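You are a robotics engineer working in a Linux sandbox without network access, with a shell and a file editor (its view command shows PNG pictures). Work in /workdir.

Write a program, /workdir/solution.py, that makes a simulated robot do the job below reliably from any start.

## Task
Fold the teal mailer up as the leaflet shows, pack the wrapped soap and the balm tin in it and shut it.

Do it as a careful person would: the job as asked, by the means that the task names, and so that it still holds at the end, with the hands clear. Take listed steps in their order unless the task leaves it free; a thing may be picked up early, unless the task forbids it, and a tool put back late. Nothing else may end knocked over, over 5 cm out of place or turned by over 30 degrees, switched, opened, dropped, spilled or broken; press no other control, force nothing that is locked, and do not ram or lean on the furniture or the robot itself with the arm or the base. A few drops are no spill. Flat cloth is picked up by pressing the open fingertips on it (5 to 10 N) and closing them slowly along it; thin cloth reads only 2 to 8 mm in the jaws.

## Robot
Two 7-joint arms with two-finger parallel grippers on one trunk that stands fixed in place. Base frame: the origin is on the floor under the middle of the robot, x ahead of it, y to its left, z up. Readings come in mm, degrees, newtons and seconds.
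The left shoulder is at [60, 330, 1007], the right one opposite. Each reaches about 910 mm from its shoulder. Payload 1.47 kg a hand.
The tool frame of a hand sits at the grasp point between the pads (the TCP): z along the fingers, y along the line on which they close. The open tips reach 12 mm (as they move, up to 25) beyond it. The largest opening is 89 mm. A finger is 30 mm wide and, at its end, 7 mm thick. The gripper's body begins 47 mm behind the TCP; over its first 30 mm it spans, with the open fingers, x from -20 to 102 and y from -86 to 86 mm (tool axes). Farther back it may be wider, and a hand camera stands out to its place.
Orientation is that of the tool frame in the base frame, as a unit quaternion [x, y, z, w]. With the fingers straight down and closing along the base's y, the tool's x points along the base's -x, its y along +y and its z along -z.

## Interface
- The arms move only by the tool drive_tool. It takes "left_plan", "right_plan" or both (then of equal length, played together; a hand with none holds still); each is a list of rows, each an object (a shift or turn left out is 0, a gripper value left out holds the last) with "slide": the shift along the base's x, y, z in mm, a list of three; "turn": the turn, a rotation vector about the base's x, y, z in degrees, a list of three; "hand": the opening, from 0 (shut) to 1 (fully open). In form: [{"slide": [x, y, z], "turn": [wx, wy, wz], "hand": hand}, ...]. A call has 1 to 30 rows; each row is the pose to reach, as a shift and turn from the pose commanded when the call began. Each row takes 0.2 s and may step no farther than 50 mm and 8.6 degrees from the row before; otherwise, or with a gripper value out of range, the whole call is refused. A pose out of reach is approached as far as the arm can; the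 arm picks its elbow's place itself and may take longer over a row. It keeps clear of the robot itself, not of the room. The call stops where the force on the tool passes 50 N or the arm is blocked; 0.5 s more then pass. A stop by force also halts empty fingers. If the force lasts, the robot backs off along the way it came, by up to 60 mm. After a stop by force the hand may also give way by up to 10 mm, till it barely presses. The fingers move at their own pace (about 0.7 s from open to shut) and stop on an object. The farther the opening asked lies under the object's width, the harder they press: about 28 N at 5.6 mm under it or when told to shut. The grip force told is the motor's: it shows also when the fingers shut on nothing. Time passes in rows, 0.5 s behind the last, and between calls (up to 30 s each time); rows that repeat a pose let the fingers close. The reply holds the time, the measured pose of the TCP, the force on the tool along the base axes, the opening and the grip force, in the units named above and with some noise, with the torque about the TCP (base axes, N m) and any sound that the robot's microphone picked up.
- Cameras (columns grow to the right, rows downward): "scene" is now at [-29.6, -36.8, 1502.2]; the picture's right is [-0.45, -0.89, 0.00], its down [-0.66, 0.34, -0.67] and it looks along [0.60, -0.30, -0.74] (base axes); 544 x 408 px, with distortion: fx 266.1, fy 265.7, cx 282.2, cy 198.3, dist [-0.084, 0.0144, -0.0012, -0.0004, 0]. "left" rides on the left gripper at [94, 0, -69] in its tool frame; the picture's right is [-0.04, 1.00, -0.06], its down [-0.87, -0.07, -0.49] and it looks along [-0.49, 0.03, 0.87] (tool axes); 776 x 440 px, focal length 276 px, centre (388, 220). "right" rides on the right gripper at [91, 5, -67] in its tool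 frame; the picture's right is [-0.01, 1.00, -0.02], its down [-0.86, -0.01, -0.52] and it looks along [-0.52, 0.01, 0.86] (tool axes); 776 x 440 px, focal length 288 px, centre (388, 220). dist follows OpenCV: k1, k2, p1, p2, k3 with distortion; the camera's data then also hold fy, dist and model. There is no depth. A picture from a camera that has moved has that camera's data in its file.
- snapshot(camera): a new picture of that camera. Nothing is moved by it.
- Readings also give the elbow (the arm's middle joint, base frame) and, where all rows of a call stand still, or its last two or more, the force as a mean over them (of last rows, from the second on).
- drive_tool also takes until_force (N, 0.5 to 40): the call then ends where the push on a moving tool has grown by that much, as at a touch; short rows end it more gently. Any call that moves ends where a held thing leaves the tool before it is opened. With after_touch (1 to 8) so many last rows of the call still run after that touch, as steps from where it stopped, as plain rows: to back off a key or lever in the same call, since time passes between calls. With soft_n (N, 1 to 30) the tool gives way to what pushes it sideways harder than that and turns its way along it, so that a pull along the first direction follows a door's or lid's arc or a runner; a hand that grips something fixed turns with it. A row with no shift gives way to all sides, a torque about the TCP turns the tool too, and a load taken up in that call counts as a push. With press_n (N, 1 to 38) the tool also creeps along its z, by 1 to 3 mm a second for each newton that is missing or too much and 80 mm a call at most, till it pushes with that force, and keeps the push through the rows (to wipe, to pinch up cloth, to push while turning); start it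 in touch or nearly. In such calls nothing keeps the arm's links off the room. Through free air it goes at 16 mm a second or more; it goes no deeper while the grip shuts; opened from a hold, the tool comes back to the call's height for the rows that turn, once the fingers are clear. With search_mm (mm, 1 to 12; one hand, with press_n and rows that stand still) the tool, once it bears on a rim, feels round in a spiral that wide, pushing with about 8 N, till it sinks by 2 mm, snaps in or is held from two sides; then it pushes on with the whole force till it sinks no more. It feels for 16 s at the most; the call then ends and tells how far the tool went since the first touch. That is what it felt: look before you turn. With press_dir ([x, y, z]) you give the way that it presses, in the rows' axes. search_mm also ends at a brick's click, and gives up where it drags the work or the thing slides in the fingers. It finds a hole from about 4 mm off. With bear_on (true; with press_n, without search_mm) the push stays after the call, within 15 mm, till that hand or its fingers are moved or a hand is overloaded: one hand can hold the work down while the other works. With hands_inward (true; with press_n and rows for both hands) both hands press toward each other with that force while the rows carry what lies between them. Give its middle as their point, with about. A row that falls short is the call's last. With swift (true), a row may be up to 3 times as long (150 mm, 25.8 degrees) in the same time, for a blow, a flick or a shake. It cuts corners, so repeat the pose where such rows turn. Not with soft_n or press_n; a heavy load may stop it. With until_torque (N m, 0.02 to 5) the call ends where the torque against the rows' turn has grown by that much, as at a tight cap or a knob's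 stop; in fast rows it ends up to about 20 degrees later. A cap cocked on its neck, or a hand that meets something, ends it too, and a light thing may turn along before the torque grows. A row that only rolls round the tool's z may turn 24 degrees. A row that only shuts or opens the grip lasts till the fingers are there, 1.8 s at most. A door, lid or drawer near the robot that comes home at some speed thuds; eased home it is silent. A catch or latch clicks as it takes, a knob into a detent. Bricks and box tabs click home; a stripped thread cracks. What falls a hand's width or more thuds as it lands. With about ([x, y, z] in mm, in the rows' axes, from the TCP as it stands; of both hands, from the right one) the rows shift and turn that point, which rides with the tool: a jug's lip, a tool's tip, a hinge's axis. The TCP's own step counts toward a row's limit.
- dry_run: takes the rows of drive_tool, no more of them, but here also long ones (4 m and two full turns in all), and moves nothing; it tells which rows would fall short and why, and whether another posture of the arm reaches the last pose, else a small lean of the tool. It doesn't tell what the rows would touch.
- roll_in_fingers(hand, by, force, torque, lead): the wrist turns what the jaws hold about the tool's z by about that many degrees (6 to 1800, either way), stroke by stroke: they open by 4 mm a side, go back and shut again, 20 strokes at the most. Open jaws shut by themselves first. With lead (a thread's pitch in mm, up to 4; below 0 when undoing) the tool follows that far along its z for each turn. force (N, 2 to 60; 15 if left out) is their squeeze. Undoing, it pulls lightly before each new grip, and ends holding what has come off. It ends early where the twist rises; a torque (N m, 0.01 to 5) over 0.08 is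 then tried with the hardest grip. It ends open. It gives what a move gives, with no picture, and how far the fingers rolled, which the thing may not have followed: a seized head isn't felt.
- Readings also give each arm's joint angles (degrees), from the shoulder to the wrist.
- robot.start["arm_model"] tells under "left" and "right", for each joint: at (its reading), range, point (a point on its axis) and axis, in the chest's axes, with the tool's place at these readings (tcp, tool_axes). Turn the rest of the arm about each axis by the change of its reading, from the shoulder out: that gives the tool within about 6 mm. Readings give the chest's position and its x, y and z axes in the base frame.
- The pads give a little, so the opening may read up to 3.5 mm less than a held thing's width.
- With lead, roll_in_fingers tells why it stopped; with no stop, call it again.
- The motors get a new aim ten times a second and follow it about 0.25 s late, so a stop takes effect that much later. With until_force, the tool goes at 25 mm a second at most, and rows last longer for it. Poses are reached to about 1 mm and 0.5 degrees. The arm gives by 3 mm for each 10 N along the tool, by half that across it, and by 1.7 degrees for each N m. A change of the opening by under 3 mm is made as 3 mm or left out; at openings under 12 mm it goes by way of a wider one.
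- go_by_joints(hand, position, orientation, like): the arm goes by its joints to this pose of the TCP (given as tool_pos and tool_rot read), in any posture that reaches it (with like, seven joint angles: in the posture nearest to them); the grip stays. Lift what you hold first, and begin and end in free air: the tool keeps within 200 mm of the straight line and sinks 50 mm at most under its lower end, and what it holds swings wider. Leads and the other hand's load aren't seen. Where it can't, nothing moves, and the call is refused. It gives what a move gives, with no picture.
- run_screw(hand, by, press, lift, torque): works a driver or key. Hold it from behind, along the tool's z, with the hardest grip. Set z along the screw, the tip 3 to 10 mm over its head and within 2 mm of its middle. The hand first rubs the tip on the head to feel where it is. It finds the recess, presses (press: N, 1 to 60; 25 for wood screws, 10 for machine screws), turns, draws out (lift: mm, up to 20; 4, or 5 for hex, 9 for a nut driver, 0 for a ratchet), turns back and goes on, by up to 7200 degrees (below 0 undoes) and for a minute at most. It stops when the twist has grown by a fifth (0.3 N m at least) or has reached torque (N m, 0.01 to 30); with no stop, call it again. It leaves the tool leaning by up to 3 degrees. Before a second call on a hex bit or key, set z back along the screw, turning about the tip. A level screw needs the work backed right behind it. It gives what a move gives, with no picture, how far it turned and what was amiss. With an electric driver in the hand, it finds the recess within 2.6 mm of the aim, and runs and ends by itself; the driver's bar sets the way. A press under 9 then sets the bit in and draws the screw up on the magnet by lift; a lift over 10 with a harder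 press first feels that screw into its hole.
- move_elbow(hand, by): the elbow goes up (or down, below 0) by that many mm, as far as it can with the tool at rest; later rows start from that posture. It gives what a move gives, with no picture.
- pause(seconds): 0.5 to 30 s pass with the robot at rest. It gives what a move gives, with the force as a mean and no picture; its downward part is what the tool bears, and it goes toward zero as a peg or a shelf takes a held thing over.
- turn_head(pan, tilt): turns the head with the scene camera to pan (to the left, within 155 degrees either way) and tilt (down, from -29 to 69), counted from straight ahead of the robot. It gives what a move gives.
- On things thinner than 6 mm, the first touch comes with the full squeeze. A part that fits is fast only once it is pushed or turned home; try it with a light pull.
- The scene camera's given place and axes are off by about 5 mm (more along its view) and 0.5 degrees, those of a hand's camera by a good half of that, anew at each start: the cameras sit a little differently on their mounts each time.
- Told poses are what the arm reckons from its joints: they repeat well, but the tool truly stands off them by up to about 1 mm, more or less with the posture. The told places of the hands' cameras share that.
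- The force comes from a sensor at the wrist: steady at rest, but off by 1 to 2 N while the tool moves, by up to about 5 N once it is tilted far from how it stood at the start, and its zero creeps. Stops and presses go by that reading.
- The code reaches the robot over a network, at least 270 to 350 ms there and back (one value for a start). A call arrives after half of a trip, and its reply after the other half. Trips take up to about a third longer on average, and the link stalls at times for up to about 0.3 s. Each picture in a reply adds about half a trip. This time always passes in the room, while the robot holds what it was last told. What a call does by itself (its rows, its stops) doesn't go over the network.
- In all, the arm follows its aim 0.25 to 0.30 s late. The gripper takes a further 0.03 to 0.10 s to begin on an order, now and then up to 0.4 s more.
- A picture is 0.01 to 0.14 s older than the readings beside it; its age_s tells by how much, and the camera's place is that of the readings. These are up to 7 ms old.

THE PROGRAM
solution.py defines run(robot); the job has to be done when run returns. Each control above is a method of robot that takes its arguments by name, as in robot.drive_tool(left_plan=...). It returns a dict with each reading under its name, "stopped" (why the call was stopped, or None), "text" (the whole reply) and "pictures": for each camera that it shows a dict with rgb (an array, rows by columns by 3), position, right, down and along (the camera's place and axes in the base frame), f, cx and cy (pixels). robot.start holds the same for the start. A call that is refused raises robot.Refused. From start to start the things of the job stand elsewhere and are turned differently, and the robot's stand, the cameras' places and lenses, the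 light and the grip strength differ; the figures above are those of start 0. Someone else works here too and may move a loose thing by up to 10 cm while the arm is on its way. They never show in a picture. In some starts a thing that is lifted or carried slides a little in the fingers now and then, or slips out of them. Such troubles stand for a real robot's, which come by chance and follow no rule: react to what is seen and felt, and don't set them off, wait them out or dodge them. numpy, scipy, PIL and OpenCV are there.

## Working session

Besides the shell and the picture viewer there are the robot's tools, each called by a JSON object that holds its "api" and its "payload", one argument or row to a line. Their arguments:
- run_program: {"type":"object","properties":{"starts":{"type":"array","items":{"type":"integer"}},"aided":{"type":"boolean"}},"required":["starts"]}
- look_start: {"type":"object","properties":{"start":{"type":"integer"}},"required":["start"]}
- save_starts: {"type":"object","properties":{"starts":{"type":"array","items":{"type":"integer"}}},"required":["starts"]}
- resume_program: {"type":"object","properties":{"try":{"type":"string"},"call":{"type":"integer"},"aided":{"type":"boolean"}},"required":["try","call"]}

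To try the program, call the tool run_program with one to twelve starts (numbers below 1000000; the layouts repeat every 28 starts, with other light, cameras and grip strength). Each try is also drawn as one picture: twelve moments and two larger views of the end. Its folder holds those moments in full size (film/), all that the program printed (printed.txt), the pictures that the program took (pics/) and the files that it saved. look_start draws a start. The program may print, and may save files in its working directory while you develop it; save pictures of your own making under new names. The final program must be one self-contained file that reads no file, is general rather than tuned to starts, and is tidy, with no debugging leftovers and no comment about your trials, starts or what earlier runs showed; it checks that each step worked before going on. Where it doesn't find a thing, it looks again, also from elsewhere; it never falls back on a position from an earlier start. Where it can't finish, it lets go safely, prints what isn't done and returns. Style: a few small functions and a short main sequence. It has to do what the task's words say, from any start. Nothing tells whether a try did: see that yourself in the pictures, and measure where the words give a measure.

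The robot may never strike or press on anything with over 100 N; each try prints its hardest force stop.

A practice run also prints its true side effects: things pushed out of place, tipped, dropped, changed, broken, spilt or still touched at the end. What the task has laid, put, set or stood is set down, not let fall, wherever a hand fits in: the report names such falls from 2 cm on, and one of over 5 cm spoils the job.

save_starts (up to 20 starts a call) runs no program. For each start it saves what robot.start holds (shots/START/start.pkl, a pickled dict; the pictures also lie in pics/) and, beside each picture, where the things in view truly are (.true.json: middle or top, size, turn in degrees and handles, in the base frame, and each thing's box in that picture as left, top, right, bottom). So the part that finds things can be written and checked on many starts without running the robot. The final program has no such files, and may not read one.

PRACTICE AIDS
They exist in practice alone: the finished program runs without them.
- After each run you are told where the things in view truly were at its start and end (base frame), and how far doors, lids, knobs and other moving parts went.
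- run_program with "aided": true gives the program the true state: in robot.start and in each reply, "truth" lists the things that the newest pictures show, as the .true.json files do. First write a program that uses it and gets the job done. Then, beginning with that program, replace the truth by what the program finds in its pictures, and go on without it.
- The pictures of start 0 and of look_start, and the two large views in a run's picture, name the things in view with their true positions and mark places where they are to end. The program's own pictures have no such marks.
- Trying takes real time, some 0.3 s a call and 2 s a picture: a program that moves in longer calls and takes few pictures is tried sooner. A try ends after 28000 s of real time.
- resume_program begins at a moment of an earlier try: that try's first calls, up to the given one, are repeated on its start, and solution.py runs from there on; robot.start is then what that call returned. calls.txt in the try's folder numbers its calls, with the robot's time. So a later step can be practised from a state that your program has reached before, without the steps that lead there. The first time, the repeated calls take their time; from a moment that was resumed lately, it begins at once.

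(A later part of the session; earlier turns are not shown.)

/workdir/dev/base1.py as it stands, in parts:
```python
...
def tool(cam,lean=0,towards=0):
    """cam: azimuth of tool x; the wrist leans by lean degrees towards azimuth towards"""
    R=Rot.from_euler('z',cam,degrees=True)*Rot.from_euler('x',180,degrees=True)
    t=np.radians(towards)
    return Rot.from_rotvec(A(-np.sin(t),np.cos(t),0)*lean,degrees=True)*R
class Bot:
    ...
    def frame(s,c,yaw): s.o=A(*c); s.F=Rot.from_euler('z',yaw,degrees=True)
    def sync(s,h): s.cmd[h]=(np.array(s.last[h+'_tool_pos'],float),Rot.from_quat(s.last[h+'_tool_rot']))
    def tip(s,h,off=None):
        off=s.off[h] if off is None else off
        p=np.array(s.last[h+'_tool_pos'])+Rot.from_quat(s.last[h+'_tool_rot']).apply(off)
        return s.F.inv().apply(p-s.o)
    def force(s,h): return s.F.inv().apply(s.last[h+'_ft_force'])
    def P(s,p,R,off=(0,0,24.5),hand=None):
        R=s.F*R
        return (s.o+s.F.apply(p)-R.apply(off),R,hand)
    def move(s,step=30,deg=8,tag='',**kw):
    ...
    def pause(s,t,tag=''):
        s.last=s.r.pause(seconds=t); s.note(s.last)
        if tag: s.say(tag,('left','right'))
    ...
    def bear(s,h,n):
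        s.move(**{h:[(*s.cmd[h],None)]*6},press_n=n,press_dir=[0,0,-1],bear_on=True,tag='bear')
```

View /workdir/pics/a.png

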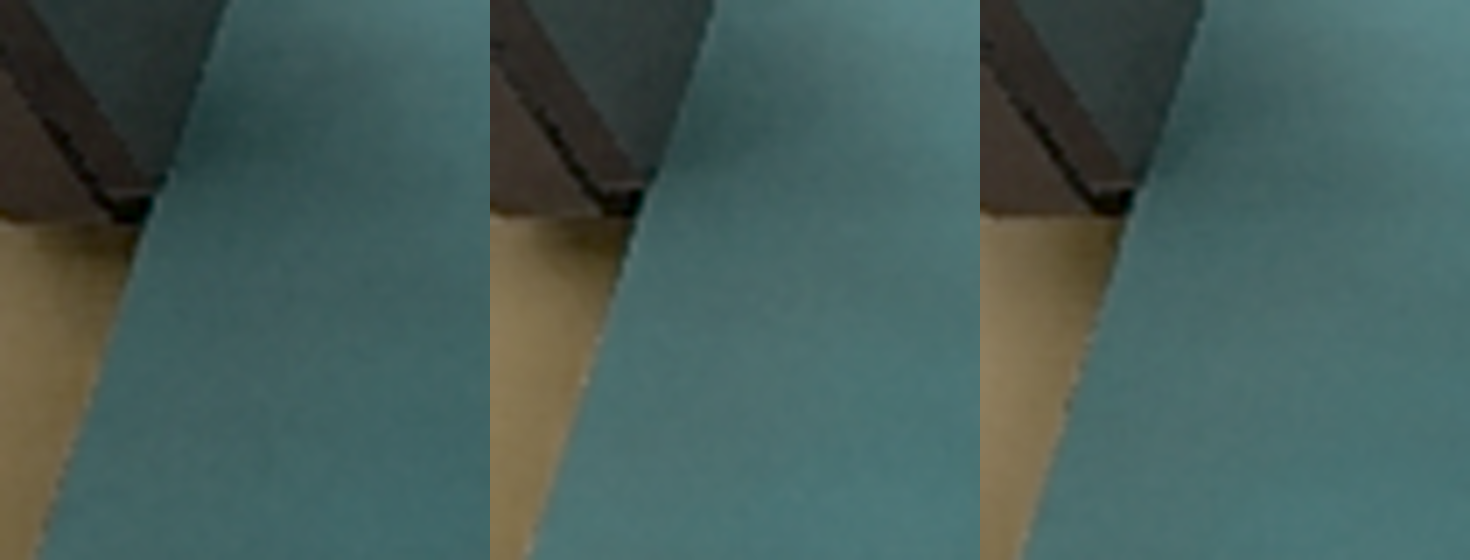

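```bash
cd /workdir; cat >> dev/base1.py <<'E'
    def fr(s):
        m=s.T['teal mailer']; s.frame((*m['centre'][:2],m['foot_top_z'][0]),m['yaw'])
    def ang(s,n): return s.T['teal mailer '+n]['now']
cs=lambda a:np.cos(np.radians(a)); sn=lambda a:np.sin(np.radians(a))
E
cat dev/kin.py dev/base1.py > solution.py; cat >> solution.py <<'E'
def run(robot):
    b=Bot(robot); b.fr()
    RL=tool(180,25,180); RR=tool(0,5,-90)
    op=b.off['left']=(0,0,12); pad=(0,44.4,12)
    b.move(right=b.P((50,-135,50),RR,pad,hand=0))
    b.bear('left',6)
    z=b.tip('left')[2]
    b.move(left=b.P((-55,-25,z),RL,op),step=2,press_n=6,press_dir=[0,0,-1],tag='drag')
    b.fr()
    b.move(left=[b.P((-55,-5,z+5),RL,op),b.P((-55,0,z+5),RL,op)])
    b.move(left=b.P((-55,0,-5),RL,op),step=1,until_force=3,tag='touch')
    b.bear('left',20); b.fr()
    RR=tool(0,45,-90)
    b.move(right=b.P((50,-135,20),RR))
    b.move(right=b.P((50,-125,-12),RR),step=5)
    def at(a,r=48): return b.P((50,-56.5-r*cs(a)-6*sn(a),1.5+r*sn(a)-6*cs(a)-max(0,(20-a)*.4)),tool(0,45 if a<60 else max(20,45-(a-60)/2),-90))
    a0=0
    for top in (15,30,60,90,110,130):
        for a in sorted(set([x for x in (3,6,10,15,22,30,45,60,75,90,100,110,120,130) if a0<=x<=top])):
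            b.move(right=[at(x) for x in np.arange(max(a-20,0) if a==a0 else last,a+.1,1)[::-3][::-1]]+[at(a)]*3 if a>3 else [at(0),at(3),at(3),at(3)],step=5); last=a
            t=b.ang('front wall'); F=b.force('right')
            print(f'  {a}: {t:.1f} Fn {F[1]*sn(t)+F[2]*cs(t):.2f} Ft {F[1]*cs(t)-F[2]*sn(t):.2f}')
        b.move(right=[at(x) for x in np.linspace(top,max(top-45,0),8)],step=5)
        t=b.ang('front wall'); b.pause(5); print('released',t,b.ang('front wall'))
        a0=top
    b.pause(30,'end')
E
```

```text
(no output)
```

{"api": "resume_program", "payload": {
  "try": "012_start14",
  "call": 5,
  "aided": true
}}

```text
start 14: the program crashed; ended at 30 s after 7 calls; force stops 0; side effects: gift box is still touched; picture: runs/016_start14/film.png
truly, at the start (base frame, mm): teal mailer middle [455.0, -230.0, 736.0], turned -91.0 degrees; wrapped soap middle [630.0, -450.0, 744.0], turned -6.0 degrees; teal mailer inside top [459.0, -230.0, 738.0], turned -91.0 degrees; balm tin middle [364.0, -426.0, 743.0], turned 76.0 degrees; teal mailer right front ear middle [369.0, -343.0, 736.0], turned to -0.0 degrees (shut 90.0, open 0.0); teal mailer front wall middle [370.0, -228.0, 736.0], turned to 0.0 degrees (shut 90.0, open 0.0); teal mailer left inner wall middle [459.0, -42.0, 736.0], turned to 0.0 degrees (shut 90.0, open 0.0); teal mailer left front ear middle [373.0, -114.0, 736.0], turned to -0.0 degrees (shut 90.0, open 0.0); teal mailer left wall top middle [458.0, -74.0, 736.0], turned to 0.0 degrees (shut 90.0, open 0.0); teal mailer right outer wall middle [453.0, -353.0, 736.0], turned to -0.0 degrees (shut 90.0, open 0.0); teal mailer right wall top middle [453.0, -386.0, 736.0], turned to 0.0 degrees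 (shut 90.0, open 0.0); teal mailer left outer wall middle [458.0, -107.0, 736.0], turned to -0.0 degrees (shut 90.0, open 0.0); teal mailer right inner wall middle [452.0, -418.0, 736.0], turned to 0.0 degrees (shut 90.0, open 0.0); teal mailer left back ear middle [542.0, -117.0, 736.0], turned to 0.0 degrees (shut 90.0, open 0.0); teal mailer right back ear middle [538.0, -346.0, 736.0], turned to 0.0 degrees (shut 90.0, open 0.0); teal mailer back wall middle [542.0, -231.0, 736.0], turned to -0.0 degrees (shut 90.0, open 0.0)
truly, at the end (base frame, mm): teal mailer middle [442.0, -231.0, 736.0], turned -90.0 degrees; wrapped soap middle [630.0, -450.0, 744.0], turned -6.0 degrees; teal mailer inside top [446.0, -231.0, 738.0], turned -90.0 degrees; balm tin middle [363.0, -426.0, 743.0], turned 76.0 degrees; teal mailer left outer wall middle [443.0, -108.0, 736.0], turned to 0.0 degrees (shut 90.0, open 0.0); teal mailer front wall middle [356.0, -230.0, 736.0], turned to 0.0 degrees (shut 90.0, open 0.0); teal mailer right front ear middle [356.0, -345.0, 736.0], turned to 0.0 degrees (shut 90.0, open 0.0); teal mailer left wall top middle [443.0, -75.0, 736.0], turned to -0.0 degrees (shut 90.0, open 0.0); teal mailer left front ear middle [358.0, -115.0, 736.0], turned to 0.0 degrees (shut 90.0, open 0.0); teal mailer left back ear middle [527.0, -117.0, 736.0], turned to 0.0 degrees (shut 90.0, open 0.0); teal mailer back wall middle [528.0, -231.0, 736.0], turned to -0.0 degrees (shut 90.0, open 0.0); teal mailer right outer wall middle [441.0, -354.0, 736.0], turned to 0.0 degrees (shut 90.0, open 0.0); teal mailer left inner wall middle [443.0, -43.0, 736.0], turned to -0.0 degrees (shut 90.0, open 0.0); teal mailer right wall top middle [441.0, -387.0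, 736.0], turned to 0.0 degrees (shut 90.0, open 0.0); teal mailer right inner wall middle [440.0, -419.0, 736.0], turned to 0.0 degrees (shut 90.0, open 0.0); teal mailer left lid wing middle [614.0, -128.0, 736.0], turned to 0.0 degrees (shut 90.0, open 0.0)
truly, parts that move: teal mailer right front ear turns from 90 (shut) to 0 (open) degrees: -0 at the start, -0 to -0 on the way, 0 at the end; teal mailer front wall turns from 90 (shut) to 0 (open) degrees: 0 at the start, 0 to 0 on the way, 0 at the end; teal mailer left inner wall turns from 90 (shut) to 0 (open) degrees: 0 at the start, 0 to 0 on the way, -0 at the end; teal mailer left front ear turns from 90 (shut) to 0 (open) degrees: -0 at the start, -0 to -0 on the way, 0 at the end; teal mailer left wall top turns from 90 (shut) to 0 (open) degrees: 0 at the start, 0 to 0 on the way, -0 at the end; teal mailer right outer wall turns from 90 (shut) to 0 (open) degrees: -0 at the start, -0 to -0 on the way, 0 at the end; teal mailer right wall top turns from 90 (shut) to 0 (open) degrees: 0 at the start, 0 to 0 on the way, 0 at the end; teal mailer left outer wall turns from 90 (shut) to 0 (open) degrees: -0 at the start, -0 to -0 on the way, 0 at the end
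18.7 bear l[-55.0, 0.6, 9.2] F[-1.1, -0.0, 6.1] o89  M[456.0, -230.0, 736.0] -91.0 t0
22.3 drag l[-54.4, -21.9, 8.7] F[0.7, 3.1, 4.9] o90  M[441.0, -230.0, 736.0] -90.0 t0
   ! stopped in row 5 (left hand): touch
25.4 touch l[-55.5, -3.3, 9.5] F[0.9, 0.5, 0.7] o89  M[441.0, -230.0, 736.0] -90.0 t0
27.5 bear l[-55.0, -1.7, 8.5] F[-5.7, -3.4, 19.9] o90  M[441.0, -230.0, 736.0] -90.0 t0
   ! the right forearm leant on something, up to 34 N | stopped in row 1 (right hand): the arm was blocked (forearm on something outside); the commanded pose is now the measured one
Traceback (most recent call last):
  File "solution.py", line 129, in run
    b.move(right=b.P((50,-135,20),RR))
    ~~~~~~^^^^^^^^^^^^^^^^^^^^^^^^^^^^
  File "solution.py", line 88, in move
    if any('leant' in l for l in odd): raise RuntimeError('leant')
                                       ^^^^^^^^^^^^^^^^^^^^^^^^^^^
RuntimeError: leant
```

```bash
cd /workdir; cat dev/kin.py dev/base1.py > solution.py; cat >> solution.py <<'E'
def run(robot):
    b=Bot(robot); b.fr()
    RR=tool(0); RL=tool(180,45,-90)
    op=b.off['right']=(0,0,12)
    b.move(left=b.P((-50,-160,80),RL,hand=0),right=b.P((50,0,60),RR,op))
    b.move(right=b.P((50,0,8),RR,op))
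    b.move(right=b.P((50,0,-5),RR,op),step=1,until_force=3,tag='touch')
    b.bear('right',6)
    z=b.tip('right')[2]
    b.move(right=b.P((40,-25,z),RR,op),step=2,press_n=6,press_dir=[0,0,-1],tag='drag')
    b.bear('right',20); b.fr()
    b.move(left=b.P((-50,-135,20),RL))
    b.move(left=b.P((-50,-125,-12),RL),step=5)
    def at(a,r=48): return b.P((-50,-56.5-r*cs(a)-6*sn(a),1.5+r*sn(a)-6*cs(a)-max(0,(20-a)*.4)),tool(180,45,-90))
    a0=0
    for top in (15,30,60,90,110,130):
        for a in sorted(set([x for x in (3,6,10,15,22,30,45,60,75,90,100,110,120,130) if a0<=x<=top])):
            b.move(left=[at(x) for x in np.arange(max(a-20,0) if a==a0 else last,a+.1,1)[::-3][::-1]]+[at(a)]*3 if a>3 else [at(0),at(3),at(3),at(3)],step=5); last=a
            t=b.ang('front wall'); F=b.force('left')
            print(f'  {a}: {t:.1f} Fn {F[1]*sn(t)+F[2]*cs(t):.2f} Ft {F[1]*cs(t)-F[2]*sn(t):.2f}')
        b.move(left=[at(x) for x in np.linspace(top,max(top-45,0),8)],step=5)
        t=b.ang('front wall'); b.pause(5); print('released',t,b.ang('front wall'),b.force('left').round(1))
        a0=top
        if top==30:
            b.move(right=[b.P((50,0,25),RR,op)]+[b.P((50,0,25),RR,op,hand=0)]*5)
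            b.move(right=b.P((50,40,8),RR)); b.move(right=b.P((50,40,-5),RR),step=1,until_force=3); b.bear('right',20)
    b.pause(30,'end')
E
```

```text
(no output)
```

{"api": "resume_program", "payload": {
  "try": "012_start14",
  "call": 2,
  "aided": true
}}

```text
start 14: the program ran to its end; ended at 149 s after 44 calls; force stops 0; side effects: gift box is still touched; picture: runs/017_start14/film.png
truly, at the start (base frame, mm): teal mailer middle [455.0, -230.0, 736.0], turned -91.0 degrees; wrapped soap middle [630.0, -450.0, 744.0], turned -6.0 degrees; teal mailer inside top [459.0, -230.0, 738.0], turned -91.0 degrees; balm tin middle [364.0, -426.0, 743.0], turned 76.0 degrees; teal mailer right front ear middle [369.0, -343.0, 736.0], turned to -0.0 degrees (shut 90.0, open 0.0); teal mailer front wall middle [370.0, -228.0, 736.0], turned to 0.0 degrees (shut 90.0, open 0.0); teal mailer left inner wall middle [459.0, -42.0, 736.0], turned to 0.0 degrees (shut 90.0, open 0.0); teal mailer left front ear middle [373.0, -114.0, 736.0], turned to -0.0 degrees (shut 90.0, open 0.0); teal mailer left wall top middle [458.0, -74.0, 736.0], turned to 0.0 degrees (shut 90.0, open 0.0); teal mailer right outer wall middle [453.0, -353.0, 736.0], turned to -0.0 degrees (shut 90.0, open 0.0); teal mailer right wall top middle [453.0, -386.0, 736.0], turned to 0.0 degrees (shut 90.0, open 0.0); teal mailer left outer wall middle [458.0, -107.0, 736.0], turned to -0.0 degrees (shut 90.0, open 0.0); teal mailer right inner wall middle [452.0, -418.0, 736.0], turned to 0.0 degrees (shut 90.0, open 0.0); teal mailer left back ear middle [542.0, -117.0, 736.0], turned to 0.0 degrees (shut 90.0, open 0.0); teal mailer right back ear middle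 [538.0, -346.0, 736.0], turned to 0.0 degrees (shut 90.0, open 0.0); teal mailer back wall middle [542.0, -231.0, 736.0], turned to -0.0 degrees (shut 90.0, open 0.0)
truly, at the end (base frame, mm): teal mailer middle [464.0, -224.0, 736.0], turned -90.0 degrees; wrapped soap middle [630.0, -450.0, 744.0], turned -6.0 degrees; teal mailer inside top [468.0, -224.0, 738.0], turned -90.0 degrees; balm tin middle [360.0, -426.0, 743.0], turned 77.0 degrees; teal mailer right outer wall middle [464.0, -347.0, 736.0], turned to 0.1 degrees (shut 90.0, open 0.0); teal mailer front wall middle [378.0, -224.0, 736.0], turned to 0.1 degrees (shut 90.0, open 0.0); teal mailer back wall middle [550.0, -224.0, 736.0], turned to 0.0 degrees (shut 90.0, open 0.0); teal mailer left front ear middle [379.0, -109.0, 736.0], turned to 0.0 degrees (shut 90.0, open 0.0); teal mailer right back ear middle [548.0, -338.0, 736.0], turned to 0.0 degrees (shut 90.0, open 0.0); teal mailer right wall top middle [464.0, -379.0, 736.0], turned to -0.0 degrees (shut 90.0, open 0.0); teal mailer right front ear middle [379.0, -338.0, 736.0], turned to 0.1 degrees (shut 90.0, open 0.0); teal mailer left outer wall middle [464.0, -101.0, 736.0], turned to 0.0 degrees (shut 90.0, open 0.0); teal mailer right inner wall middle [464.0, -412.0, 736.0], turned to -0.0 degrees (shut 90.0, open 0.0); teal mailer left wall top middle [464.0, -68.0, 736.0], turned to -0.0 degrees (shut 90.0, open 0.0); teal mailer lid middle [634.0, -224.0, 736.0], turned to -0.0 degrees (shut 90.0, open 0.0); teal mailer right lid wing middle [635.0, -327.0, 736.0], turned to 0.0 degrees (shut 90.0, open 0.0)
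truly, parts that move: teal mailer right front ear turns from 90 (shut) to 0 (open) degrees: -0 at the start, -0 to 0.1 on the way, 0.1 at the end; teal mailer front wall turns from 90 (shut) to 0 (open) degrees: 0 at the start, 0 to 0.1 on the way, 0.1 at the end; teal mailer left inner wall turns from 90 (shut) to 0 (open) degrees: 0 at the start, 0 to 0 on the way, -0 at the end; teal mailer left front ear turns from 90 (shut) to 0 (open) degrees: -0 at the start, -0 to -0 on the way, 0 at the end; teal mailer left wall top turns from 90 (shut) to 0 (open) degrees: 0 at the start, 0 to 0 on the way, -0 at the end; teal mailer right outer wall turns from 90 (shut) to 0 (open) degrees: -0 at the start, -0 to 0.1 on the way, 0.1 at the end; teal mailer right wall top turns from 90 (shut) to 0 (open) degrees: 0 at the start, 0 to 0 on the way, -0 at the end; teal mailer left outer wall turns from 90 (shut) to 0 (open) degrees: -0 at the start, -0 to -0 on the way, 0 at the end
arm would meet the robot's body; short by 5.0 mm and 0.0 degrees)
[[136.2, 42.4, -65.1, 123.8, -5.2, 24.7, 175.5]]
  22: 0.0 Fn -0.90 Ft 0.17
   ! left hand out of reach, approached as far as the arm can: row 1 (row 1: the arm would meet the robot's body; short by 5.0 mm and 0.0 degrees)
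[[136.2, 42.4, -65.1, 123.8, -5.2, 24.7, 175.5]]
  30: 0.0 Fn -0.70 Ft 0.28
   ! left hand out of reach, approached as far as the arm can: row 1 (row 1: the arm would meet the robot's body; short by 5.0 mm and 0.0 degrees)
[[136.2, 42.4, -65.1, 123.8, -5.2, 24.7, 175.5]]
released 0.0 0.0 [-1.  -0.1 -0.4]
   ! stopped in row 2 (right hand): touch
54.1 bear r[49.3, 36.9, 14.9] F[0.1, -7.3, 18.5] o0  M[462.0, -224.0, 736.0] -90.0 t0
   ! left hand out of reach, approached as far as the arm can: row 1 (row 1: the arm would meet the robot's body; short by 4.0 mm and 0.0 degrees)
[[136.0, 42.5, -65.0, 123.7, -5.2, 24.6, 175.5]]
  30: 0.1 Fn -0.50 Ft 0.06
   ! left hand out of reach, approached as far as the arm can: row 1 (row 1: the arm would meet the robot's body; short by 5.0 mm and 0.0 degrees)
[[136.0, 42.5, -65.0, 123.7, -5.2, 24.6, 175.5]]
  45: 0.1 Fn -0.50 Ft -0.04
   ! left hand out of reach, approached as far as the arm can: row 1 (row 1: the arm would meet the robot's body; short by 5.0 mm and 0.0 degrees)
[[136.0, 42.5, -65.0, 123.7, -5.2, 24.6, 175.5]]
  60: 0.1 Fn -0.60 Ft 0.36
   ! left hand out of reach, approached as far as the arm can: row 1 (row 1: the arm would meet the robot's body; short by 4.0 mm and 0.0 degrees)
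[[135.7, 42.6, -64.8, 123.7, -5.1, 24.5, 175.4]]
released 0.1 0.1 [-1.3  0.2 -0.5]
   ! left hand out of reach, approached as far as the arm can: row 1 (row 1: the arm would meet the robot's body; short by 5.0 mm and 0.0 degrees)
[[135.7, 42.6, -64.8, 123.7, -5.1, 24.5, 175.4]]
  60: 0.1 Fn -0.60 Ft 0.16
   ! left hand out of reach, approached as far as the arm can: row 1 (row 1: the arm would meet the robot's body; short by 5.0 mm and 0.0 degrees)
[[135.7, 42.6, -64.8, 123.7, -5.1, 24.5, 175.4]]
  75: 0.1 Fn -0.50 Ft 0.25
  90: 0.1 Fn -0.50 Ft 0.06
released 0.1 0.1 [-1.2  0.2 -0.4]
  90: 0.1 Fn -0.20 Ft -0.15
  100: 0.1 Fn -0.40 Ft 0.35
  110: 0.1 Fn -0.80 Ft -0.25
released 0.1 0.1 [-1.1  0.2 -0.3]
  110: 0.1 Fn -0.40 Ft -0.25
  120: 0.1 Fn -0.30 Ft 0.06
  130: 0.1 Fn -0.50 Ft -0.14
released 0.1 0.1 [-1.4 -0.  -0.4]
149.2 end l[-50.2, -66.5, 48.9] F[-1.1, -0.0, -0.2] o0 r[49.1, 38.3, 14.9] F[0.5, -5.3, 18.6] o0  M[464.0, -224.0, 736.0] -90.0 t0
```

```bash
cd /workdir; head -8 runs/017_start14/printed.txt | cut -c1-150; sed -i "s/            if any('leant' in l for l in odd): raise RuntimeError('leant')/            if any('leant' in l or 'reach' in l for l in odd): print([s.last[h+'_joint angles'] for h in rows]); raise SystemExit/" dev/base1.py; cat dev/kin.py dev/base1.py > solution.py; cat >> solution.py <<'E'
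def run(robot):
    b=Bot(robot); b.fr()
    RR=tool(0); RL=tool(90,4,180)
    op=b.off['right']=(0,0,12); pad=b.off['left']=(0,-44.4,12)
    b.move(left=b.P((-230,0,80),RL,pad),right=b.P((0,0,60),RR,op))
    b.move(right=b.P((0,0,8),RR,op),left=b.P((-230,0,6),RL,pad))
    b.move(right=b.P((0,0,-5),RR,op),step=1,until_force=3)
    b.bear('right',25); b.fr()
    b.move(left=b.P((-225,0,-10),RL,pad),step=1,until_force=2,tag='touch')
    z=b.tip('left')[2]
    def at(a,r,dz=0): return b.P((-93-r*cs(a),0,z+r*sn(a)+dz),RL,pad)
    b.move(left=[at(0,128,-.5),at(0,117,-.5),at(0,117,-.5)],step=2,tag='edge')
    for a0,a1 in((0,3),(3,6),(6,10),(10,15),(15,22),(22,30),(30,40)):
        b.move(left=[at(a,117) for a in np.linspace(a0,a1,8)]+[at(a1,117)]*2,tag=f'{a1}')
    b.move(left=at(40,130),tag='off'); b.pause(5,'p')
E
```

```text
   ! left hand out of reach, approached as far as the arm can: row 9 (row 9: the arm would meet the robot's body; short by 24.0 mm and 5.0 degrees)
[[136.4, 42.3, -65.4, 123.7, -5.3, 25.0, 175.4], [-1.8, 2.9, 8.9, 143.7, -0.6, 33.3, 98.5]]
   ! stopped in row 7 (right hand): touch
14.7 touch r[50.0, 0.4, 3.2] F[-0.1, -0.0, 0.5] o89  M[455.0, -230.0, 736.0] -91.0 t0
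16.8 bear r[50.0, 0.4, 3.0] F[0.0, -1.9, 5.4] o89  M[455.0, -230.0, 736.0] -91.0 t0
20.6 drag r[40.7, -21.4, 2.8] F[1.7, 1.4, 6.3] o89  M[443.0, -222.0, 736.0] -92.0 t0
22.7 bear r[40.7, -21.1, 2.4] F[2.8, -1.6, 19.2] o90  M[443.0, -222.0, 736.0] -92.0 t0
   ! left hand out of reach, approached as far as the arm can: row 1 (row 1: the arm would meet the robot's body; short by 24.0 mm and 1.0 degrees)
```

{"api": "resume_program", "payload": {
  "try": "012_start14",
  "call": 2,
  "aided": true
}}

```text
start 14: the program ran to its end; ended at 50 s after 15 calls; force stops 0; side effects: gift box is still touched; picture: runs/018_start14/film.png
truly, at the start (base frame, mm): teal mailer middle [455.0, -230.0, 736.0], turned -91.0 degrees; wrapped soap middle [630.0, -450.0, 744.0], turned -6.0 degrees; teal mailer inside top [459.0, -230.0, 738.0], turned -91.0 degrees; balm tin middle [364.0, -426.0, 743.0], turned 76.0 degrees; teal mailer right front ear middle [369.0, -343.0, 736.0], turned to -0.0 degrees (shut 90.0, open 0.0); teal mailer front wall middle [370.0, -228.0, 736.0], turned to 0.0 degrees (shut 90.0, open 0.0); teal mailer left inner wall middle [459.0, -42.0, 736.0], turned to 0.0 degrees (shut 90.0, open 0.0); teal mailer left front ear middle [373.0, -114.0, 736.0], turned to -0.0 degrees (shut 90.0, open 0.0); teal mailer left wall top middle [458.0, -74.0, 736.0], turned to 0.0 degrees (shut 90.0, open 0.0); teal mailer right outer wall middle [453.0, -353.0, 736.0], turned to -0.0 degrees (shut 90.0, open 0.0); teal mailer right wall top middle [453.0, -386.0, 736.0], turned to 0.0 degrees (shut 90.0, open 0.0); teal mailer left outer wall middle [458.0, -107.0, 736.0], turned to -0.0 degrees (shut 90.0, open 0.0); teal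 mailer right inner wall middle [452.0, -418.0, 736.0], turned to 0.0 degrees (shut 90.0, open 0.0); teal mailer left back ear middle [542.0, -117.0, 736.0], turned to 0.0 degrees (shut 90.0, open 0.0); teal mailer right back ear middle [538.0, -346.0, 736.0], turned to 0.0 degrees (shut 90.0, open 0.0); teal mailer back wall middle [542.0, -231.0, 736.0], turned to -0.0 degrees (shut 90.0, open 0.0)
truly, at the end (base frame, mm): teal mailer middle [456.0, -230.0, 736.0], turned -91.0 degrees; wrapped soap middle [630.0, -450.0, 744.0], turned -6.0 degrees; teal mailer inside top [460.0, -230.0, 738.0], turned -91.0 degrees; balm tin middle [364.0, -426.0, 743.0], turned 76.0 degrees; teal mailer back wall middle [542.0, -232.0, 736.0], turned to -0.0 degrees (shut 90.0, open 0.0); teal mailer front wall middle [370.0, -228.0, 736.0], turned to 0.0 degrees (shut 90.0, open 0.0); teal mailer left wall top middle [459.0, -74.0, 737.0], turned to 1.1 degrees (shut 90.0, open 0.0); teal mailer left outer wall middle [458.0, -107.0, 737.0], turned to 0.5 degrees (shut 90.0, open 0.0); teal mailer left inner wall middle [459.0, -42.0, 737.0], turned to -1.6 degrees (shut 90.0, open 0.0); teal mailer right outer wall middle [454.0, -353.0, 736.0], turned to 0.0 degrees (shut 90.0, open 0.0); teal mailer left front ear middle [373.0, -114.0, 736.0], turned to 0.0 degrees (shut 90.0, open 0.0); teal mailer left back ear middle [543.0, -117.0, 736.0], turned to 0.0 degrees (shut 90.0, open 0.0); teal mailer right back ear middle [538.0, -346.0, 736.0], turned to 0.0 degrees (shut 90.0, open 0.0); teal mailer right front ear middle [369.0, -343.0, 736.0], turned to 0.0 degrees (shut 90.0, open 0.0); teal mailer right wall top middle [453.0, -386.0, 736.0], turned to -0.0 degrees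 (shut 90.0, open 0.0); teal mailer lid middle [626.0, -233.0, 736.0], turned to -0.0 degrees (shut 90.0, open 0.0)
truly, parts that move: teal mailer right front ear turns from 90 (shut) to 0 (open) degrees: -0 at the start, -0 to -0 on the way, 0 at the end; teal mailer front wall turns from 90 (shut) to 0 (open) degrees: 0 at the start, 0 to 0 on the way, 0 at the end; teal mailer left inner wall turns from 90 (shut) to 0 (open) degrees: 0 at the start, -1.6 to 14.3 on the way, -1.6 at the end; teal mailer left front ear turns from 90 (shut) to 0 (open) degrees: -0 at the start, -0 to -0 on the way, 0 at the end; teal mailer left wall top turns from 90 (shut) to 0 (open) degrees: 0 at the start, 0 to 16.6 on the way, 1.1 at the end; teal mailer right outer wall turns from 90 (shut) to 0 (open) degrees: -0 at the start, -0 to -0 on the way, 0 at the end; teal mailer right wall top turns from 90 (shut) to 0 (open) degrees: 0 at the start, 0 to 0 on the way, -0 at the end; teal mailer left outer wall turns from 90 (shut) to 0 (open) degrees: -0 at the start, -0 to 14.1 on the way, 0.5 at the end
   ! stopped in row 7 (right hand): touch
17.0 bear r[-0.1, 1.4, 2.5] F[1.9, -7.6, 25.5] o89  M[455.0, -230.0, 736.0] -91.0 t0
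   ! stopped in row 8 (left hand): touch
19.5 touch l[-228.4, 0.2, 0.9] F[-0.0, 0.5, 0.2] o89  M[455.0, -230.0, 736.0] -91.0 t0
22.6 edge l[-215.7, 0.0, 0.3] F[-9.4, -1.1, 4.1] o89  M[455.0, -230.0, 736.0] -91.0 t0
25.5 3 l[-215.3, 0.2, 4.3] F[-8.2, 0.3, 0.5] o89 liw=1.9 lwt=1.9 M[456.0, -230.0, 736.0] -91.0 t0
28.4 6 l[-214.5, 0.3, 11.3] F[-7.6, -0.2, 0.9] o89 liw=5.2 lwt=5.1 M[456.0, -230.0, 736.0] -91.0 t0
31.4 10 l[-212.5, 0.3, 19.0] F[-6.7, -0.0, 1.1] o89 liw=8.3 low=0.8 lwt=8.4 M[456.0, -230.0, 736.0] -91.0 t0
34.2 15 l[-209.7, 0.2, 29.4] F[-5.4, -0.6, 0.9] o89 liw=10.6 low=3.5 lwt=10.9 M[456.0, -230.0, 736.0] -91.0 t0
37.2 22 l[-204.2, 0.7, 43.7] F[-4.7, 0.0, 1.4] o89 liw=12.4 low=8.7 lwt=13.1 M[456.0, -230.0, 736.0] -91.0 t0
40.1 30 l[-195.9, 0.3, 58.4] F[-3.4, 0.4, 0.9] o89 liw=14.3 low=14.1 lwt=16.6 M[456.0, -230.0, 736.0] -91.0 t0
43.0 40 l[-182.3, 0.1, 75.5] F[0.3, 0.2, 0.3] o89 liw=-1.6 low=0.5 lwt=1.0 M[456.0, -230.0, 736.0] -91.0 t0
44.1 off l[-192.5, 0.3, 83.2] F[-0.0, 0.3, 0.0] o89 liw=-1.6 low=0.5 lwt=1.0 M[456.0, -230.0, 736.0] -91.0 t0
50.0 p l[-192.5, 0.2, 83.9] F[0.0, -0.1, 0.3] o89 r[-0.1, 1.9, 2.5] F[2.0, -6.5, 24.5] o89 liw=-1.6 low=0.5 lwt=1.1 M[456.0, -230.0, 736.0] -91.0 t0
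```

```bash
cd /workdir; grep -n " 34.2 " runs/018_start14/calls.txt; cat dev/kin.py dev/base1.py > solution.py; cat >> solution.py <<'E'
def run(robot):
    b=Bot(robot); b.fr()
    RR=tool(0); RL=tool(90,4,180)
    op=b.off['right']=(0,0,12); pad=b.off['left']=(0,-44.4,12)
    p=b.tip('left')
    for dx,dz,l in((5,3,4),(10,5,10),(20,5,20),(30,0,30),(45,-5,30),(60,-5,30)):
        b.move(left=[b.P(p+(dx,0,dz),tool(90,l,180),pad)]*3,step=2,deg=2,tag=f'{dx}')
    b.move(left=b.P(p+(20,0,-20),tool(90,l,180),pad),step=4,tag='off'); b.pause(5,'p')
    b.move(left=[b.P((-125,0,30),tool(90,l,180),pad)]*3,step=4,tag='on')
    b.move(left=b.P(p+(20,0,-20),tool(90,l,180),pad),step=4,tag='off'); b.pause(5,'p')
    b.move(left=[b.P((-110,0,40),tool(90,l,180),pad)]*3,step=4,tag='on')
    b.pause(10,'p')
    b.move(left=b.P(p+(20,0,-20),tool(90,l,180),pad),step=4,tag='off'); b.pause(5,'p'); b.pause(30,'p')
E
```

```text
12:12 34.2 s drive_tool
```

{"api": "resume_program", "payload": {
  "try": "018_start14",
  "call": 12,
  "aided": true
}}

```text
start 14: the program ran to its end; ended at 132 s after 16 calls; force stops 0; side effects: gift box is still touched; picture: runs/019_start14/film.png
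truly, at the start (base frame, mm): teal mailer middle [455.0, -230.0, 736.0], turned -91.0 degrees; wrapped soap middle [630.0, -450.0, 744.0], turned -6.0 degrees; teal mailer inside top [459.0, -230.0, 738.0], turned -91.0 degrees; balm tin middle [364.0, -426.0, 743.0], turned 76.0 degrees; teal mailer right front ear middle [369.0, -343.0, 736.0], turned to -0.0 degrees (shut 90.0, open 0.0); teal mailer front wall middle [370.0, -228.0, 736.0], turned to 0.0 degrees (shut 90.0, open 0.0); teal mailer left inner wall middle [459.0, -42.0, 736.0], turned to 0.0 degrees (shut 90.0, open 0.0); teal mailer left front ear middle [373.0, -114.0, 736.0], turned to -0.0 degrees (shut 90.0, open 0.0); teal mailer left wall top middle [458.0, -74.0, 736.0], turned to 0.0 degrees (shut 90.0, open 0.0); teal mailer right outer wall middle [453.0, -353.0, 736.0], turned to -0.0 degrees (shut 90.0, open 0.0); teal mailer right wall top middle [453.0, -386.0, 736.0], turned to 0.0 degrees (shut 90.0, open 0.0); teal mailer left outer wall middle [458.0, -107.0, 736.0], turned to -0.0 degrees (shut 90.0, open 0.0); teal mailer right inner wall middle [452.0, -418.0, 736.0], turned to 0.0 degrees (shut 90.0, open 0.0); teal mailer left back ear middle [542.0, -117.0, 736.0], turned to 0.0 degrees (shut 90.0, open 0.0); teal mailer right back ear middle [538.0, -346.0, 736.0], turned to 0.0 degrees (shut 90.0, open 0.0); teal mailer back wall middle [542.0, -231.0, 736.0], turned to -0.0 degrees (shut 90.0, open 0.0)
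truly, at the end (base frame, mm): teal mailer middle [459.0, -234.0, 736.0], turned -92.0 degrees; wrapped soap middle [630.0, -450.0, 744.0], turned -6.0 degrees; teal mailer inside top [463.0, -234.0, 738.0], turned -92.0 degrees; balm tin middle [364.0, -426.0, 743.0], turned 76.0 degrees; teal mailer left inner wall middle [463.0, -71.0, 766.0], turned to 77.4 degrees (shut 90.0, open 0.0); teal mailer left wall top middle [463.0, -78.0, 737.0], turned to 4.6 degrees (shut 90.0, open 0.0); teal mailer left outer wall middle [462.0, -111.0, 736.0], turned to 0.0 degrees (shut 90.0, open 0.0); teal mailer back wall middle [545.0, -236.0, 736.0], turned to 0.0 degrees (shut 90.0, open 0.0); teal mailer front wall middle [373.0, -231.0, 736.0], turned to 0.0 degrees (shut 90.0, open 0.0); teal mailer left front ear middle [377.0, -117.0, 736.0], turned to 0.0 degrees (shut 90.0, open 0.0); teal mailer left back ear middle [546.0, -121.0, 736.0], turned to 0.0 degrees (shut 90.0, open 0.0); teal mailer right outer wall middle [455.0, -357.0, 736.0], turned to 0.1 degrees (shut 90.0, open 0.0); teal mailer right back ear middle [540.0, -351.0, 736.0], turned to 0.0 degrees (shut 90.0, open 0.0); teal mailer right front ear middle [371.0, -346.0, 736.0], turned to 0.0 degrees (shut 90.0, open 0.0); teal mailer right wall top middle [454.0, -390.0, 736.0], turned to -0.0 degrees (shut 90.0, open 0.0); teal mailer lid middle [629.0, -238.0, 736.0], turned to -0.0 degrees (shut 90.0, open 0.0)
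truly, parts that move: teal mailer right front ear turns from 90 (shut) to 0 (open) degrees: -0 at the start, -0 to -0 on the way, 0 at the end; teal mailer front wall turns from 90 (shut) to 0 (open) degrees: 0 at the start, 0 to 0 on the way, 0 at the end; teal mailer left inner wall turns from 90 (shut) to 0 (open) degrees: 0 at the start, 0 to 130.5 on the way, 77.4 at the end; teal mailer left front ear turns from 90 (shut) to 0 (open) degrees: -0 at the start, -0 to -0 on the way, 0 at the end; teal mailer left wall top turns from 90 (shut) to 0 (open) degrees: 0 at the start, 0 to 16.2 on the way, 4.6 at the end; teal mailer right outer wall turns from 90 (shut) to 0 (open) degrees: -0 at the start, -0 to 0.1 on the way, 0.1 at the end; teal mailer right wall top turns from 90 (shut) to 0 (open) degrees: 0 at the start, 0 to 0 on the way, -0 at the end; teal mailer left outer wall turns from 90 (shut) to 0 (open) degrees: -0 at the start, -0.1 to 4.4 on the way, 0 at the end
36.2 5 l[-205.3, -0.6, 33.6] F[-7.7, -1.0, 3.0] o89 liw=17.3 lwt=16.2 M[456.0, -230.0, 736.0] -91.0 t0
38.3 10 l[-201.9, 0.3, 37.3] F[-9.7, -0.7, 5.4] o89 liw=22.2 lwt=15.9 M[456.0, -231.0, 736.0] -91.0 t0
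40.8 20 l[-195.2, 1.6, 42.5] F[-15.8, -3.3, 13.5] o89 liw=37.7 lwt=8.5 M[457.0, -232.0, 736.0] -91.0 t0
43.1 30 l[-175.2, -0.6, 31.5] F[-0.0, 1.3, 0.1] o89 liw=46.3 low=2.7 lwt=7.9 M[457.0, -233.0, 736.0] -92.0 t0
46.0 45 l[-161.5, -0.6, 26.5] F[-2.9, 0.3, 1.2] o89 liw=62.3 low=2.4 lwt=11.6 M[457.0, -233.0, 736.0] -92.0 t0
49.0 60 l[-146.9, -0.8, 26.1] F[-3.0, 0.0, 1.1] o89 liw=96.9 low=2.1 lwt=14.7 M[457.0, -233.0, 736.0] -92.0 t0
52.0 off l[-185.4, -1.2, 10.6] F[-0.0, 1.0, 0.0] o89 liw=49.4 low=0.6 lwt=4.6 M[457.0, -233.0, 736.0] -92.0 t0
57.9 p l[-185.3, -0.9, 10.7] F[0.2, 1.1, 0.1] o89 r[1.3, 2.4, 2.4] F[5.8, -4.9, 25.6] o90 liw=49.4 low=0.6 lwt=4.6 M[457.0, -233.0, 736.0] -91.0 t0
62.6 on l[-126.2, 0.9, 29.7] F[-9.4, -0.3, 0.9] o89 liw=129.2 low=4.3 lwt=12.9 M[457.0, -233.0, 736.0] -91.0 t0
66.9 off l[-185.5, -1.2, 10.4] F[0.1, 0.7, 0.1] o89 liw=68.7 lwt=4.6 M[457.0, -233.0, 736.0] -91.0 t0
72.8 p l[-185.4, -1.0, 10.5] F[0.4, 0.9, 0.1] o89 r[1.7, 2.6, 2.0] F[5.4, -4.8, 25.6] o90 liw=68.7 lwt=4.6 M[457.0, -233.0, 736.0] -91.0 t0
78.5 on l[-118.5, 2.8, 35.8] F[-19.0, -1.8, -0.6] o89 liw=130.5 low=4.4 lwt=11.1 M[458.0, -234.0, 736.0] -92.0 t0
89.4 p l[-118.3, 3.0, 35.8] F[-18.5, -1.6, -0.9] o89 r[2.7, 4.4, 2.6] F[10.4, -2.6, 24.4] o90 liw=130.5 low=4.4 lwt=11.1 M[458.0, -234.0, 736.0] -92.0 t0
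94.7 off l[-188.2, -1.0, 9.7] F[0.3, 0.9, 0.6] o89 liw=77.4 lwt=4.6 M[458.0, -234.0, 736.0] -92.0 t0
100.6 p l[-188.3, -1.0, 9.8] F[0.4, 0.9, 0.5] o89 r[2.1, 3.3, 2.1] F[7.1, -4.9, 25.5] o90 liw=77.4 lwt=4.6 M[458.0, -234.0, 736.0] -92.0 t0
131.5 p l[-188.3, -0.9, 9.8] F[0.4, 0.9, 0.6] o89 r[1.7, 3.4, 2.0] F[6.3, -4.7, 24.8] o90 liw=77.4 lwt=4.6 M[459.0, -234.0, 736.0] -92.0 t0
```

```bash
cd /workdir; tail -2 runs/019_start14/calls.txt; cat dev/kin.py dev/base1.py > solution.py; cat >> solution.py <<'E'
def run(robot):
    b=Bot(robot); b.fr()
    op=b.off['right']=(0,0,12); pad=b.off['left']=(0,-44.4,12); R=tool(90,30,180)
    for T in (0,0,10,30,90):
        b.move(left=[b.P((-150,0,30),R,pad),b.P((-124,0,30),R,pad)],step=8,tag='on')
        for k in range(0,T,30): b.pause(min(T,30))
        if T: print(b.force('left'))
        b.move(left=[b.P((-160,0,30),R,pad),b.P((-188,0,15),R,pad)],step=8,tag='off')
E
```

```text
27 100.6 s pause
28 131.5 s pause
```

{"api": "resume_program", "payload": {
  "try": "019_start14",
  "call": 27,
  "aided": true
}}

```text
start 14: the program ran to its end; ended at 264 s after 15 calls; force stops 0; side effects: gift box is still touched; picture: runs/020_start14/film.png
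truly, at the start (base frame, mm): teal mailer middle [455.0, -230.0, 736.0], turned -91.0 degrees; wrapped soap middle [630.0, -450.0, 744.0], turned -6.0 degrees; teal mailer inside top [459.0, -230.0, 738.0], turned -91.0 degrees; balm tin middle [364.0, -426.0, 743.0], turned 76.0 degrees; teal mailer right front ear middle [369.0, -343.0, 736.0], turned to -0.0 degrees (shut 90.0, open 0.0); teal mailer front wall middle [370.0, -228.0, 736.0], turned to 0.0 degrees (shut 90.0, open 0.0); teal mailer left inner wall middle [459.0, -42.0, 736.0], turned to 0.0 degrees (shut 90.0, open 0.0); teal mailer left front ear middle [373.0, -114.0, 736.0], turned to -0.0 degrees (shut 90.0, open 0.0); teal mailer left wall top middle [458.0, -74.0, 736.0], turned to 0.0 degrees (shut 90.0, open 0.0); teal mailer right outer wall middle [453.0, -353.0, 736.0], turned to -0.0 degrees (shut 90.0, open 0.0); teal mailer right wall top middle [453.0, -386.0, 736.0], turned to 0.0 degrees (shut 90.0, open 0.0); teal mailer left outer wall middle [458.0, -107.0, 736.0], turned to -0.0 degrees (shut 90.0, open 0.0); teal mailer right inner wall middle [452.0, -418.0, 736.0], turned to 0.0 degrees (shut 90.0, open 0.0); teal mailer left back ear middle [542.0, -117.0, 736.0], turned to 0.0 degrees (shut 90.0, open 0.0); teal mailer right back ear middle [538.0, -346.0, 736.0], turned to 0.0 degrees (shut 90.0, open 0.0); teal mailer back wall middle [542.0, -231.0, 736.0], turned to -0.0 degrees (shut 90.0, open 0.0)
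truly, at the end (base frame, mm): teal mailer middle [460.0, -235.0, 736.0], turned -92.0 degrees; teal mailer inside top [464.0, -235.0, 738.0], turned -92.0 degrees; balm tin middle [364.0, -426.0, 743.0], turned 76.0 degrees; teal mailer left inner wall middle [464.0, -72.0, 766.0], turned to 78.5 degrees (shut 90.0, open 0.0); teal mailer left wall top middle [464.0, -79.0, 737.0], turned to 4.6 degrees (shut 90.0, open 0.0); teal mailer left outer wall middle [463.0, -112.0, 736.0], turned to -0.0 degrees (shut 90.0, open 0.0); teal mailer front wall middle [374.0, -232.0, 736.0], turned to 0.0 degrees (shut 90.0, open 0.0); teal mailer back wall middle [546.0, -237.0, 736.0], turned to 0.0 degrees (shut 90.0, open 0.0); teal mailer left front ear middle [378.0, -117.0, 736.0], turned to 0.0 degrees (shut 90.0, open 0.0); teal mailer left back ear middle [547.0, -122.0, 736.0], turned to 0.0 degrees (shut 90.0, open 0.0); teal mailer right outer wall middle [456.0, -357.0, 736.0], turned to 0.1 degrees (shut 90.0, open 0.0); teal mailer right back ear middle [541.0, -352.0, 736.0], turned to 0.0 degrees (shut 90.0, open 0.0); teal mailer right front ear middle [372.0, -347.0, 736.0], turned to 0.0 degrees (shut 90.0, open 0.0); teal mailer right wall top middle [455.0, -390.0, 736.0], turned to -0.0 degrees (shut 90.0, open 0.0); teal mailer lid middle [630.0, -239.0, 736.0], turned to -0.0 degrees (shut 90.0, open 0.0); teal mailer left lid wing middle [634.0, -136.0, 736.0], turned to 0.0 degrees (shut 90.0, open 0.0)
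truly, parts that move: teal mailer right front ear turns from 90 (shut) to 0 (open) degrees: -0 at the start, -0 to -0 on the way, 0 at the end; teal mailer front wall turns from 90 (shut) to 0 (open) degrees: 0 at the start, 0 to 0 on the way, 0 at the end; teal mailer left inner wall turns from 90 (shut) to 0 (open) degrees: 0 at the start, 0 to 132.1 on the way, 78.5 at the end; teal mailer left front ear turns from 90 (shut) to 0 (open) degrees: -0 at the start, -0 to -0 on the way, 0 at the end; teal mailer left wall top turns from 90 (shut) to 0 (open) degrees: 0 at the start, 0 to 16.2 on the way, 4.6 at the end; teal mailer right outer wall turns from 90 (shut) to 0 (open) degrees: -0 at the start, -0 to 0.1 on the way, 0.1 at the end; teal mailer right wall top turns from 90 (shut) to 0 (open) degrees: 0 at the start, 0 to 0 on the way, -0 at the end; teal mailer left outer wall turns from 90 (shut) to 0 (open) degrees: -0 at the start, -0.1 to 4.4 on the way, -0 at the end
103.5 on l[-129.1, 1.7, 29.3] F[-11.3, -1.2, 1.7] o89 liw=131.6 low=3.9 lwt=10.8 M[458.0, -234.0, 736.0] -92.0 t0
106.2 off l[-187.3, -0.4, 14.8] F[0.4, 0.8, 0.6] o89 liw=77.6 lwt=4.6 M[458.0, -234.0, 736.0] -92.0 t0
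109.2 on l[-129.1, 1.2, 29.3] F[-13.0, -1.9, 2.8] o89 liw=131.9 low=3.6 lwt=10.6 M[458.0, -234.0, 736.0] -92.0 t0
112.0 off l[-188.0, -0.4, 14.7] F[-0.0, 0.6, 0.2] o89 liw=77.8 lwt=4.6 M[458.0, -234.0, 736.0] -92.0 t0
114.9 on l[-129.5, 1.2, 28.9] F[-11.6, -1.7, 2.6] o89 liw=131.8 low=3.5 lwt=10.5 M[458.0, -234.0, 736.0] -92.0 t0
[-11.565014    -1.20434682   2.2       ]
128.6 off l[-187.7, -0.7, 14.8] F[0.6, 0.8, 0.5] o89 liw=78.5 lwt=4.6 M[459.0, -234.0, 736.0] -92.0 t0
131.5 on l[-129.2, 1.1, 29.5] F[-12.5, -1.1, 2.5] o89 liw=131.9 low=3.8 lwt=10.4 M[459.0, -234.0, 736.0] -92.0 t0
[-11.67891288  -0.80808044   2.1       ]
165.2 off l[-187.5, 0.1, 14.5] F[0.1, 0.8, 0.5] o89 liw=78.5 lwt=4.6 M[459.0, -234.0, 736.0] -92.0 t0
168.1 on l[-129.0, 1.6, 29.3] F[-12.4, -1.5, 3.1] o89 liw=131.7 low=3.5 lwt=10.5 M[459.0, -234.0, 736.0] -92.0 t0
[-11.10719798   0.01237192   2.1       ]
263.6 off l[-187.8, -0.4, 15.2] F[-0.1, 1.3, 0.8] o89 liw=78.5 lwt=4.6 M[460.0, -235.0, 736.0] -92.0 t0
```

```bash
cd /workdir
cat dev/kin.py dev/base1.py > solution.py; cat >> solution.py <<'E'
def run(robot):
    b=Bot(robot); b.fr()
    RR=tool(0); op=b.off['right']=(0,0,12)
    b.move(right=[b.P((0,40,60),RR,op),b.P((0,40,8),RR,op)])
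    b.move(right=b.P((0,40,-5),RR,op),step=1,until_force=3,tag='t')
    z=b.tip('right')[2]
    for N,mode in ((12,'p'),(20,'p'),(10,'z'),(20,'z')):
        kw=dict(press_n=N,press_dir=[0,0,-1]) if mode=='p' else {}
        zz=z if mode=='p' else z-N*0.35
        b.move(right=[b.P((0,40,zz),RR,op)]*4,**kw,tag=f'{N}{mode}')
        b.move(right=b.P((0,80,zz),RR,op),step=4,**kw,tag='  shift40')
        b.move(right=b.P((0,80,zz),tool(20),op),deg=2,**kw,tag='  turn20')
        b.move(right=[b.P((0,80,zz),RR,op),b.P((0,40,zz),RR,op)],step=4,deg=2,**kw)
        b.move(right=b.P((0,40,15),RR,op)); b.sync('right');  b.move(right=b.P((0,40,z+1),RR,op),step=2)
    # outer profile of a finger against the table's front edge
    b.off['right']=(0,0,24.5)
    b.move(right=[b.P((0,40,50),RR,op),b.P((0,-170,50),RR,hand=0)],step=20)
    for d in (3,10,20,30,40,50,57):
        b.move(right=b.P((0,-165,-d),RR),step=10)
        b.move(right=b.P((0,-110,-d),RR),step=2,until_force=2); print(d,b.tip('right').round(1))
        b.move(right=b.P((0,-165,-d),RR),step=10)
    robot.turn_head(pan=0,tilt=-20)
E
```

```text
(no output)
```

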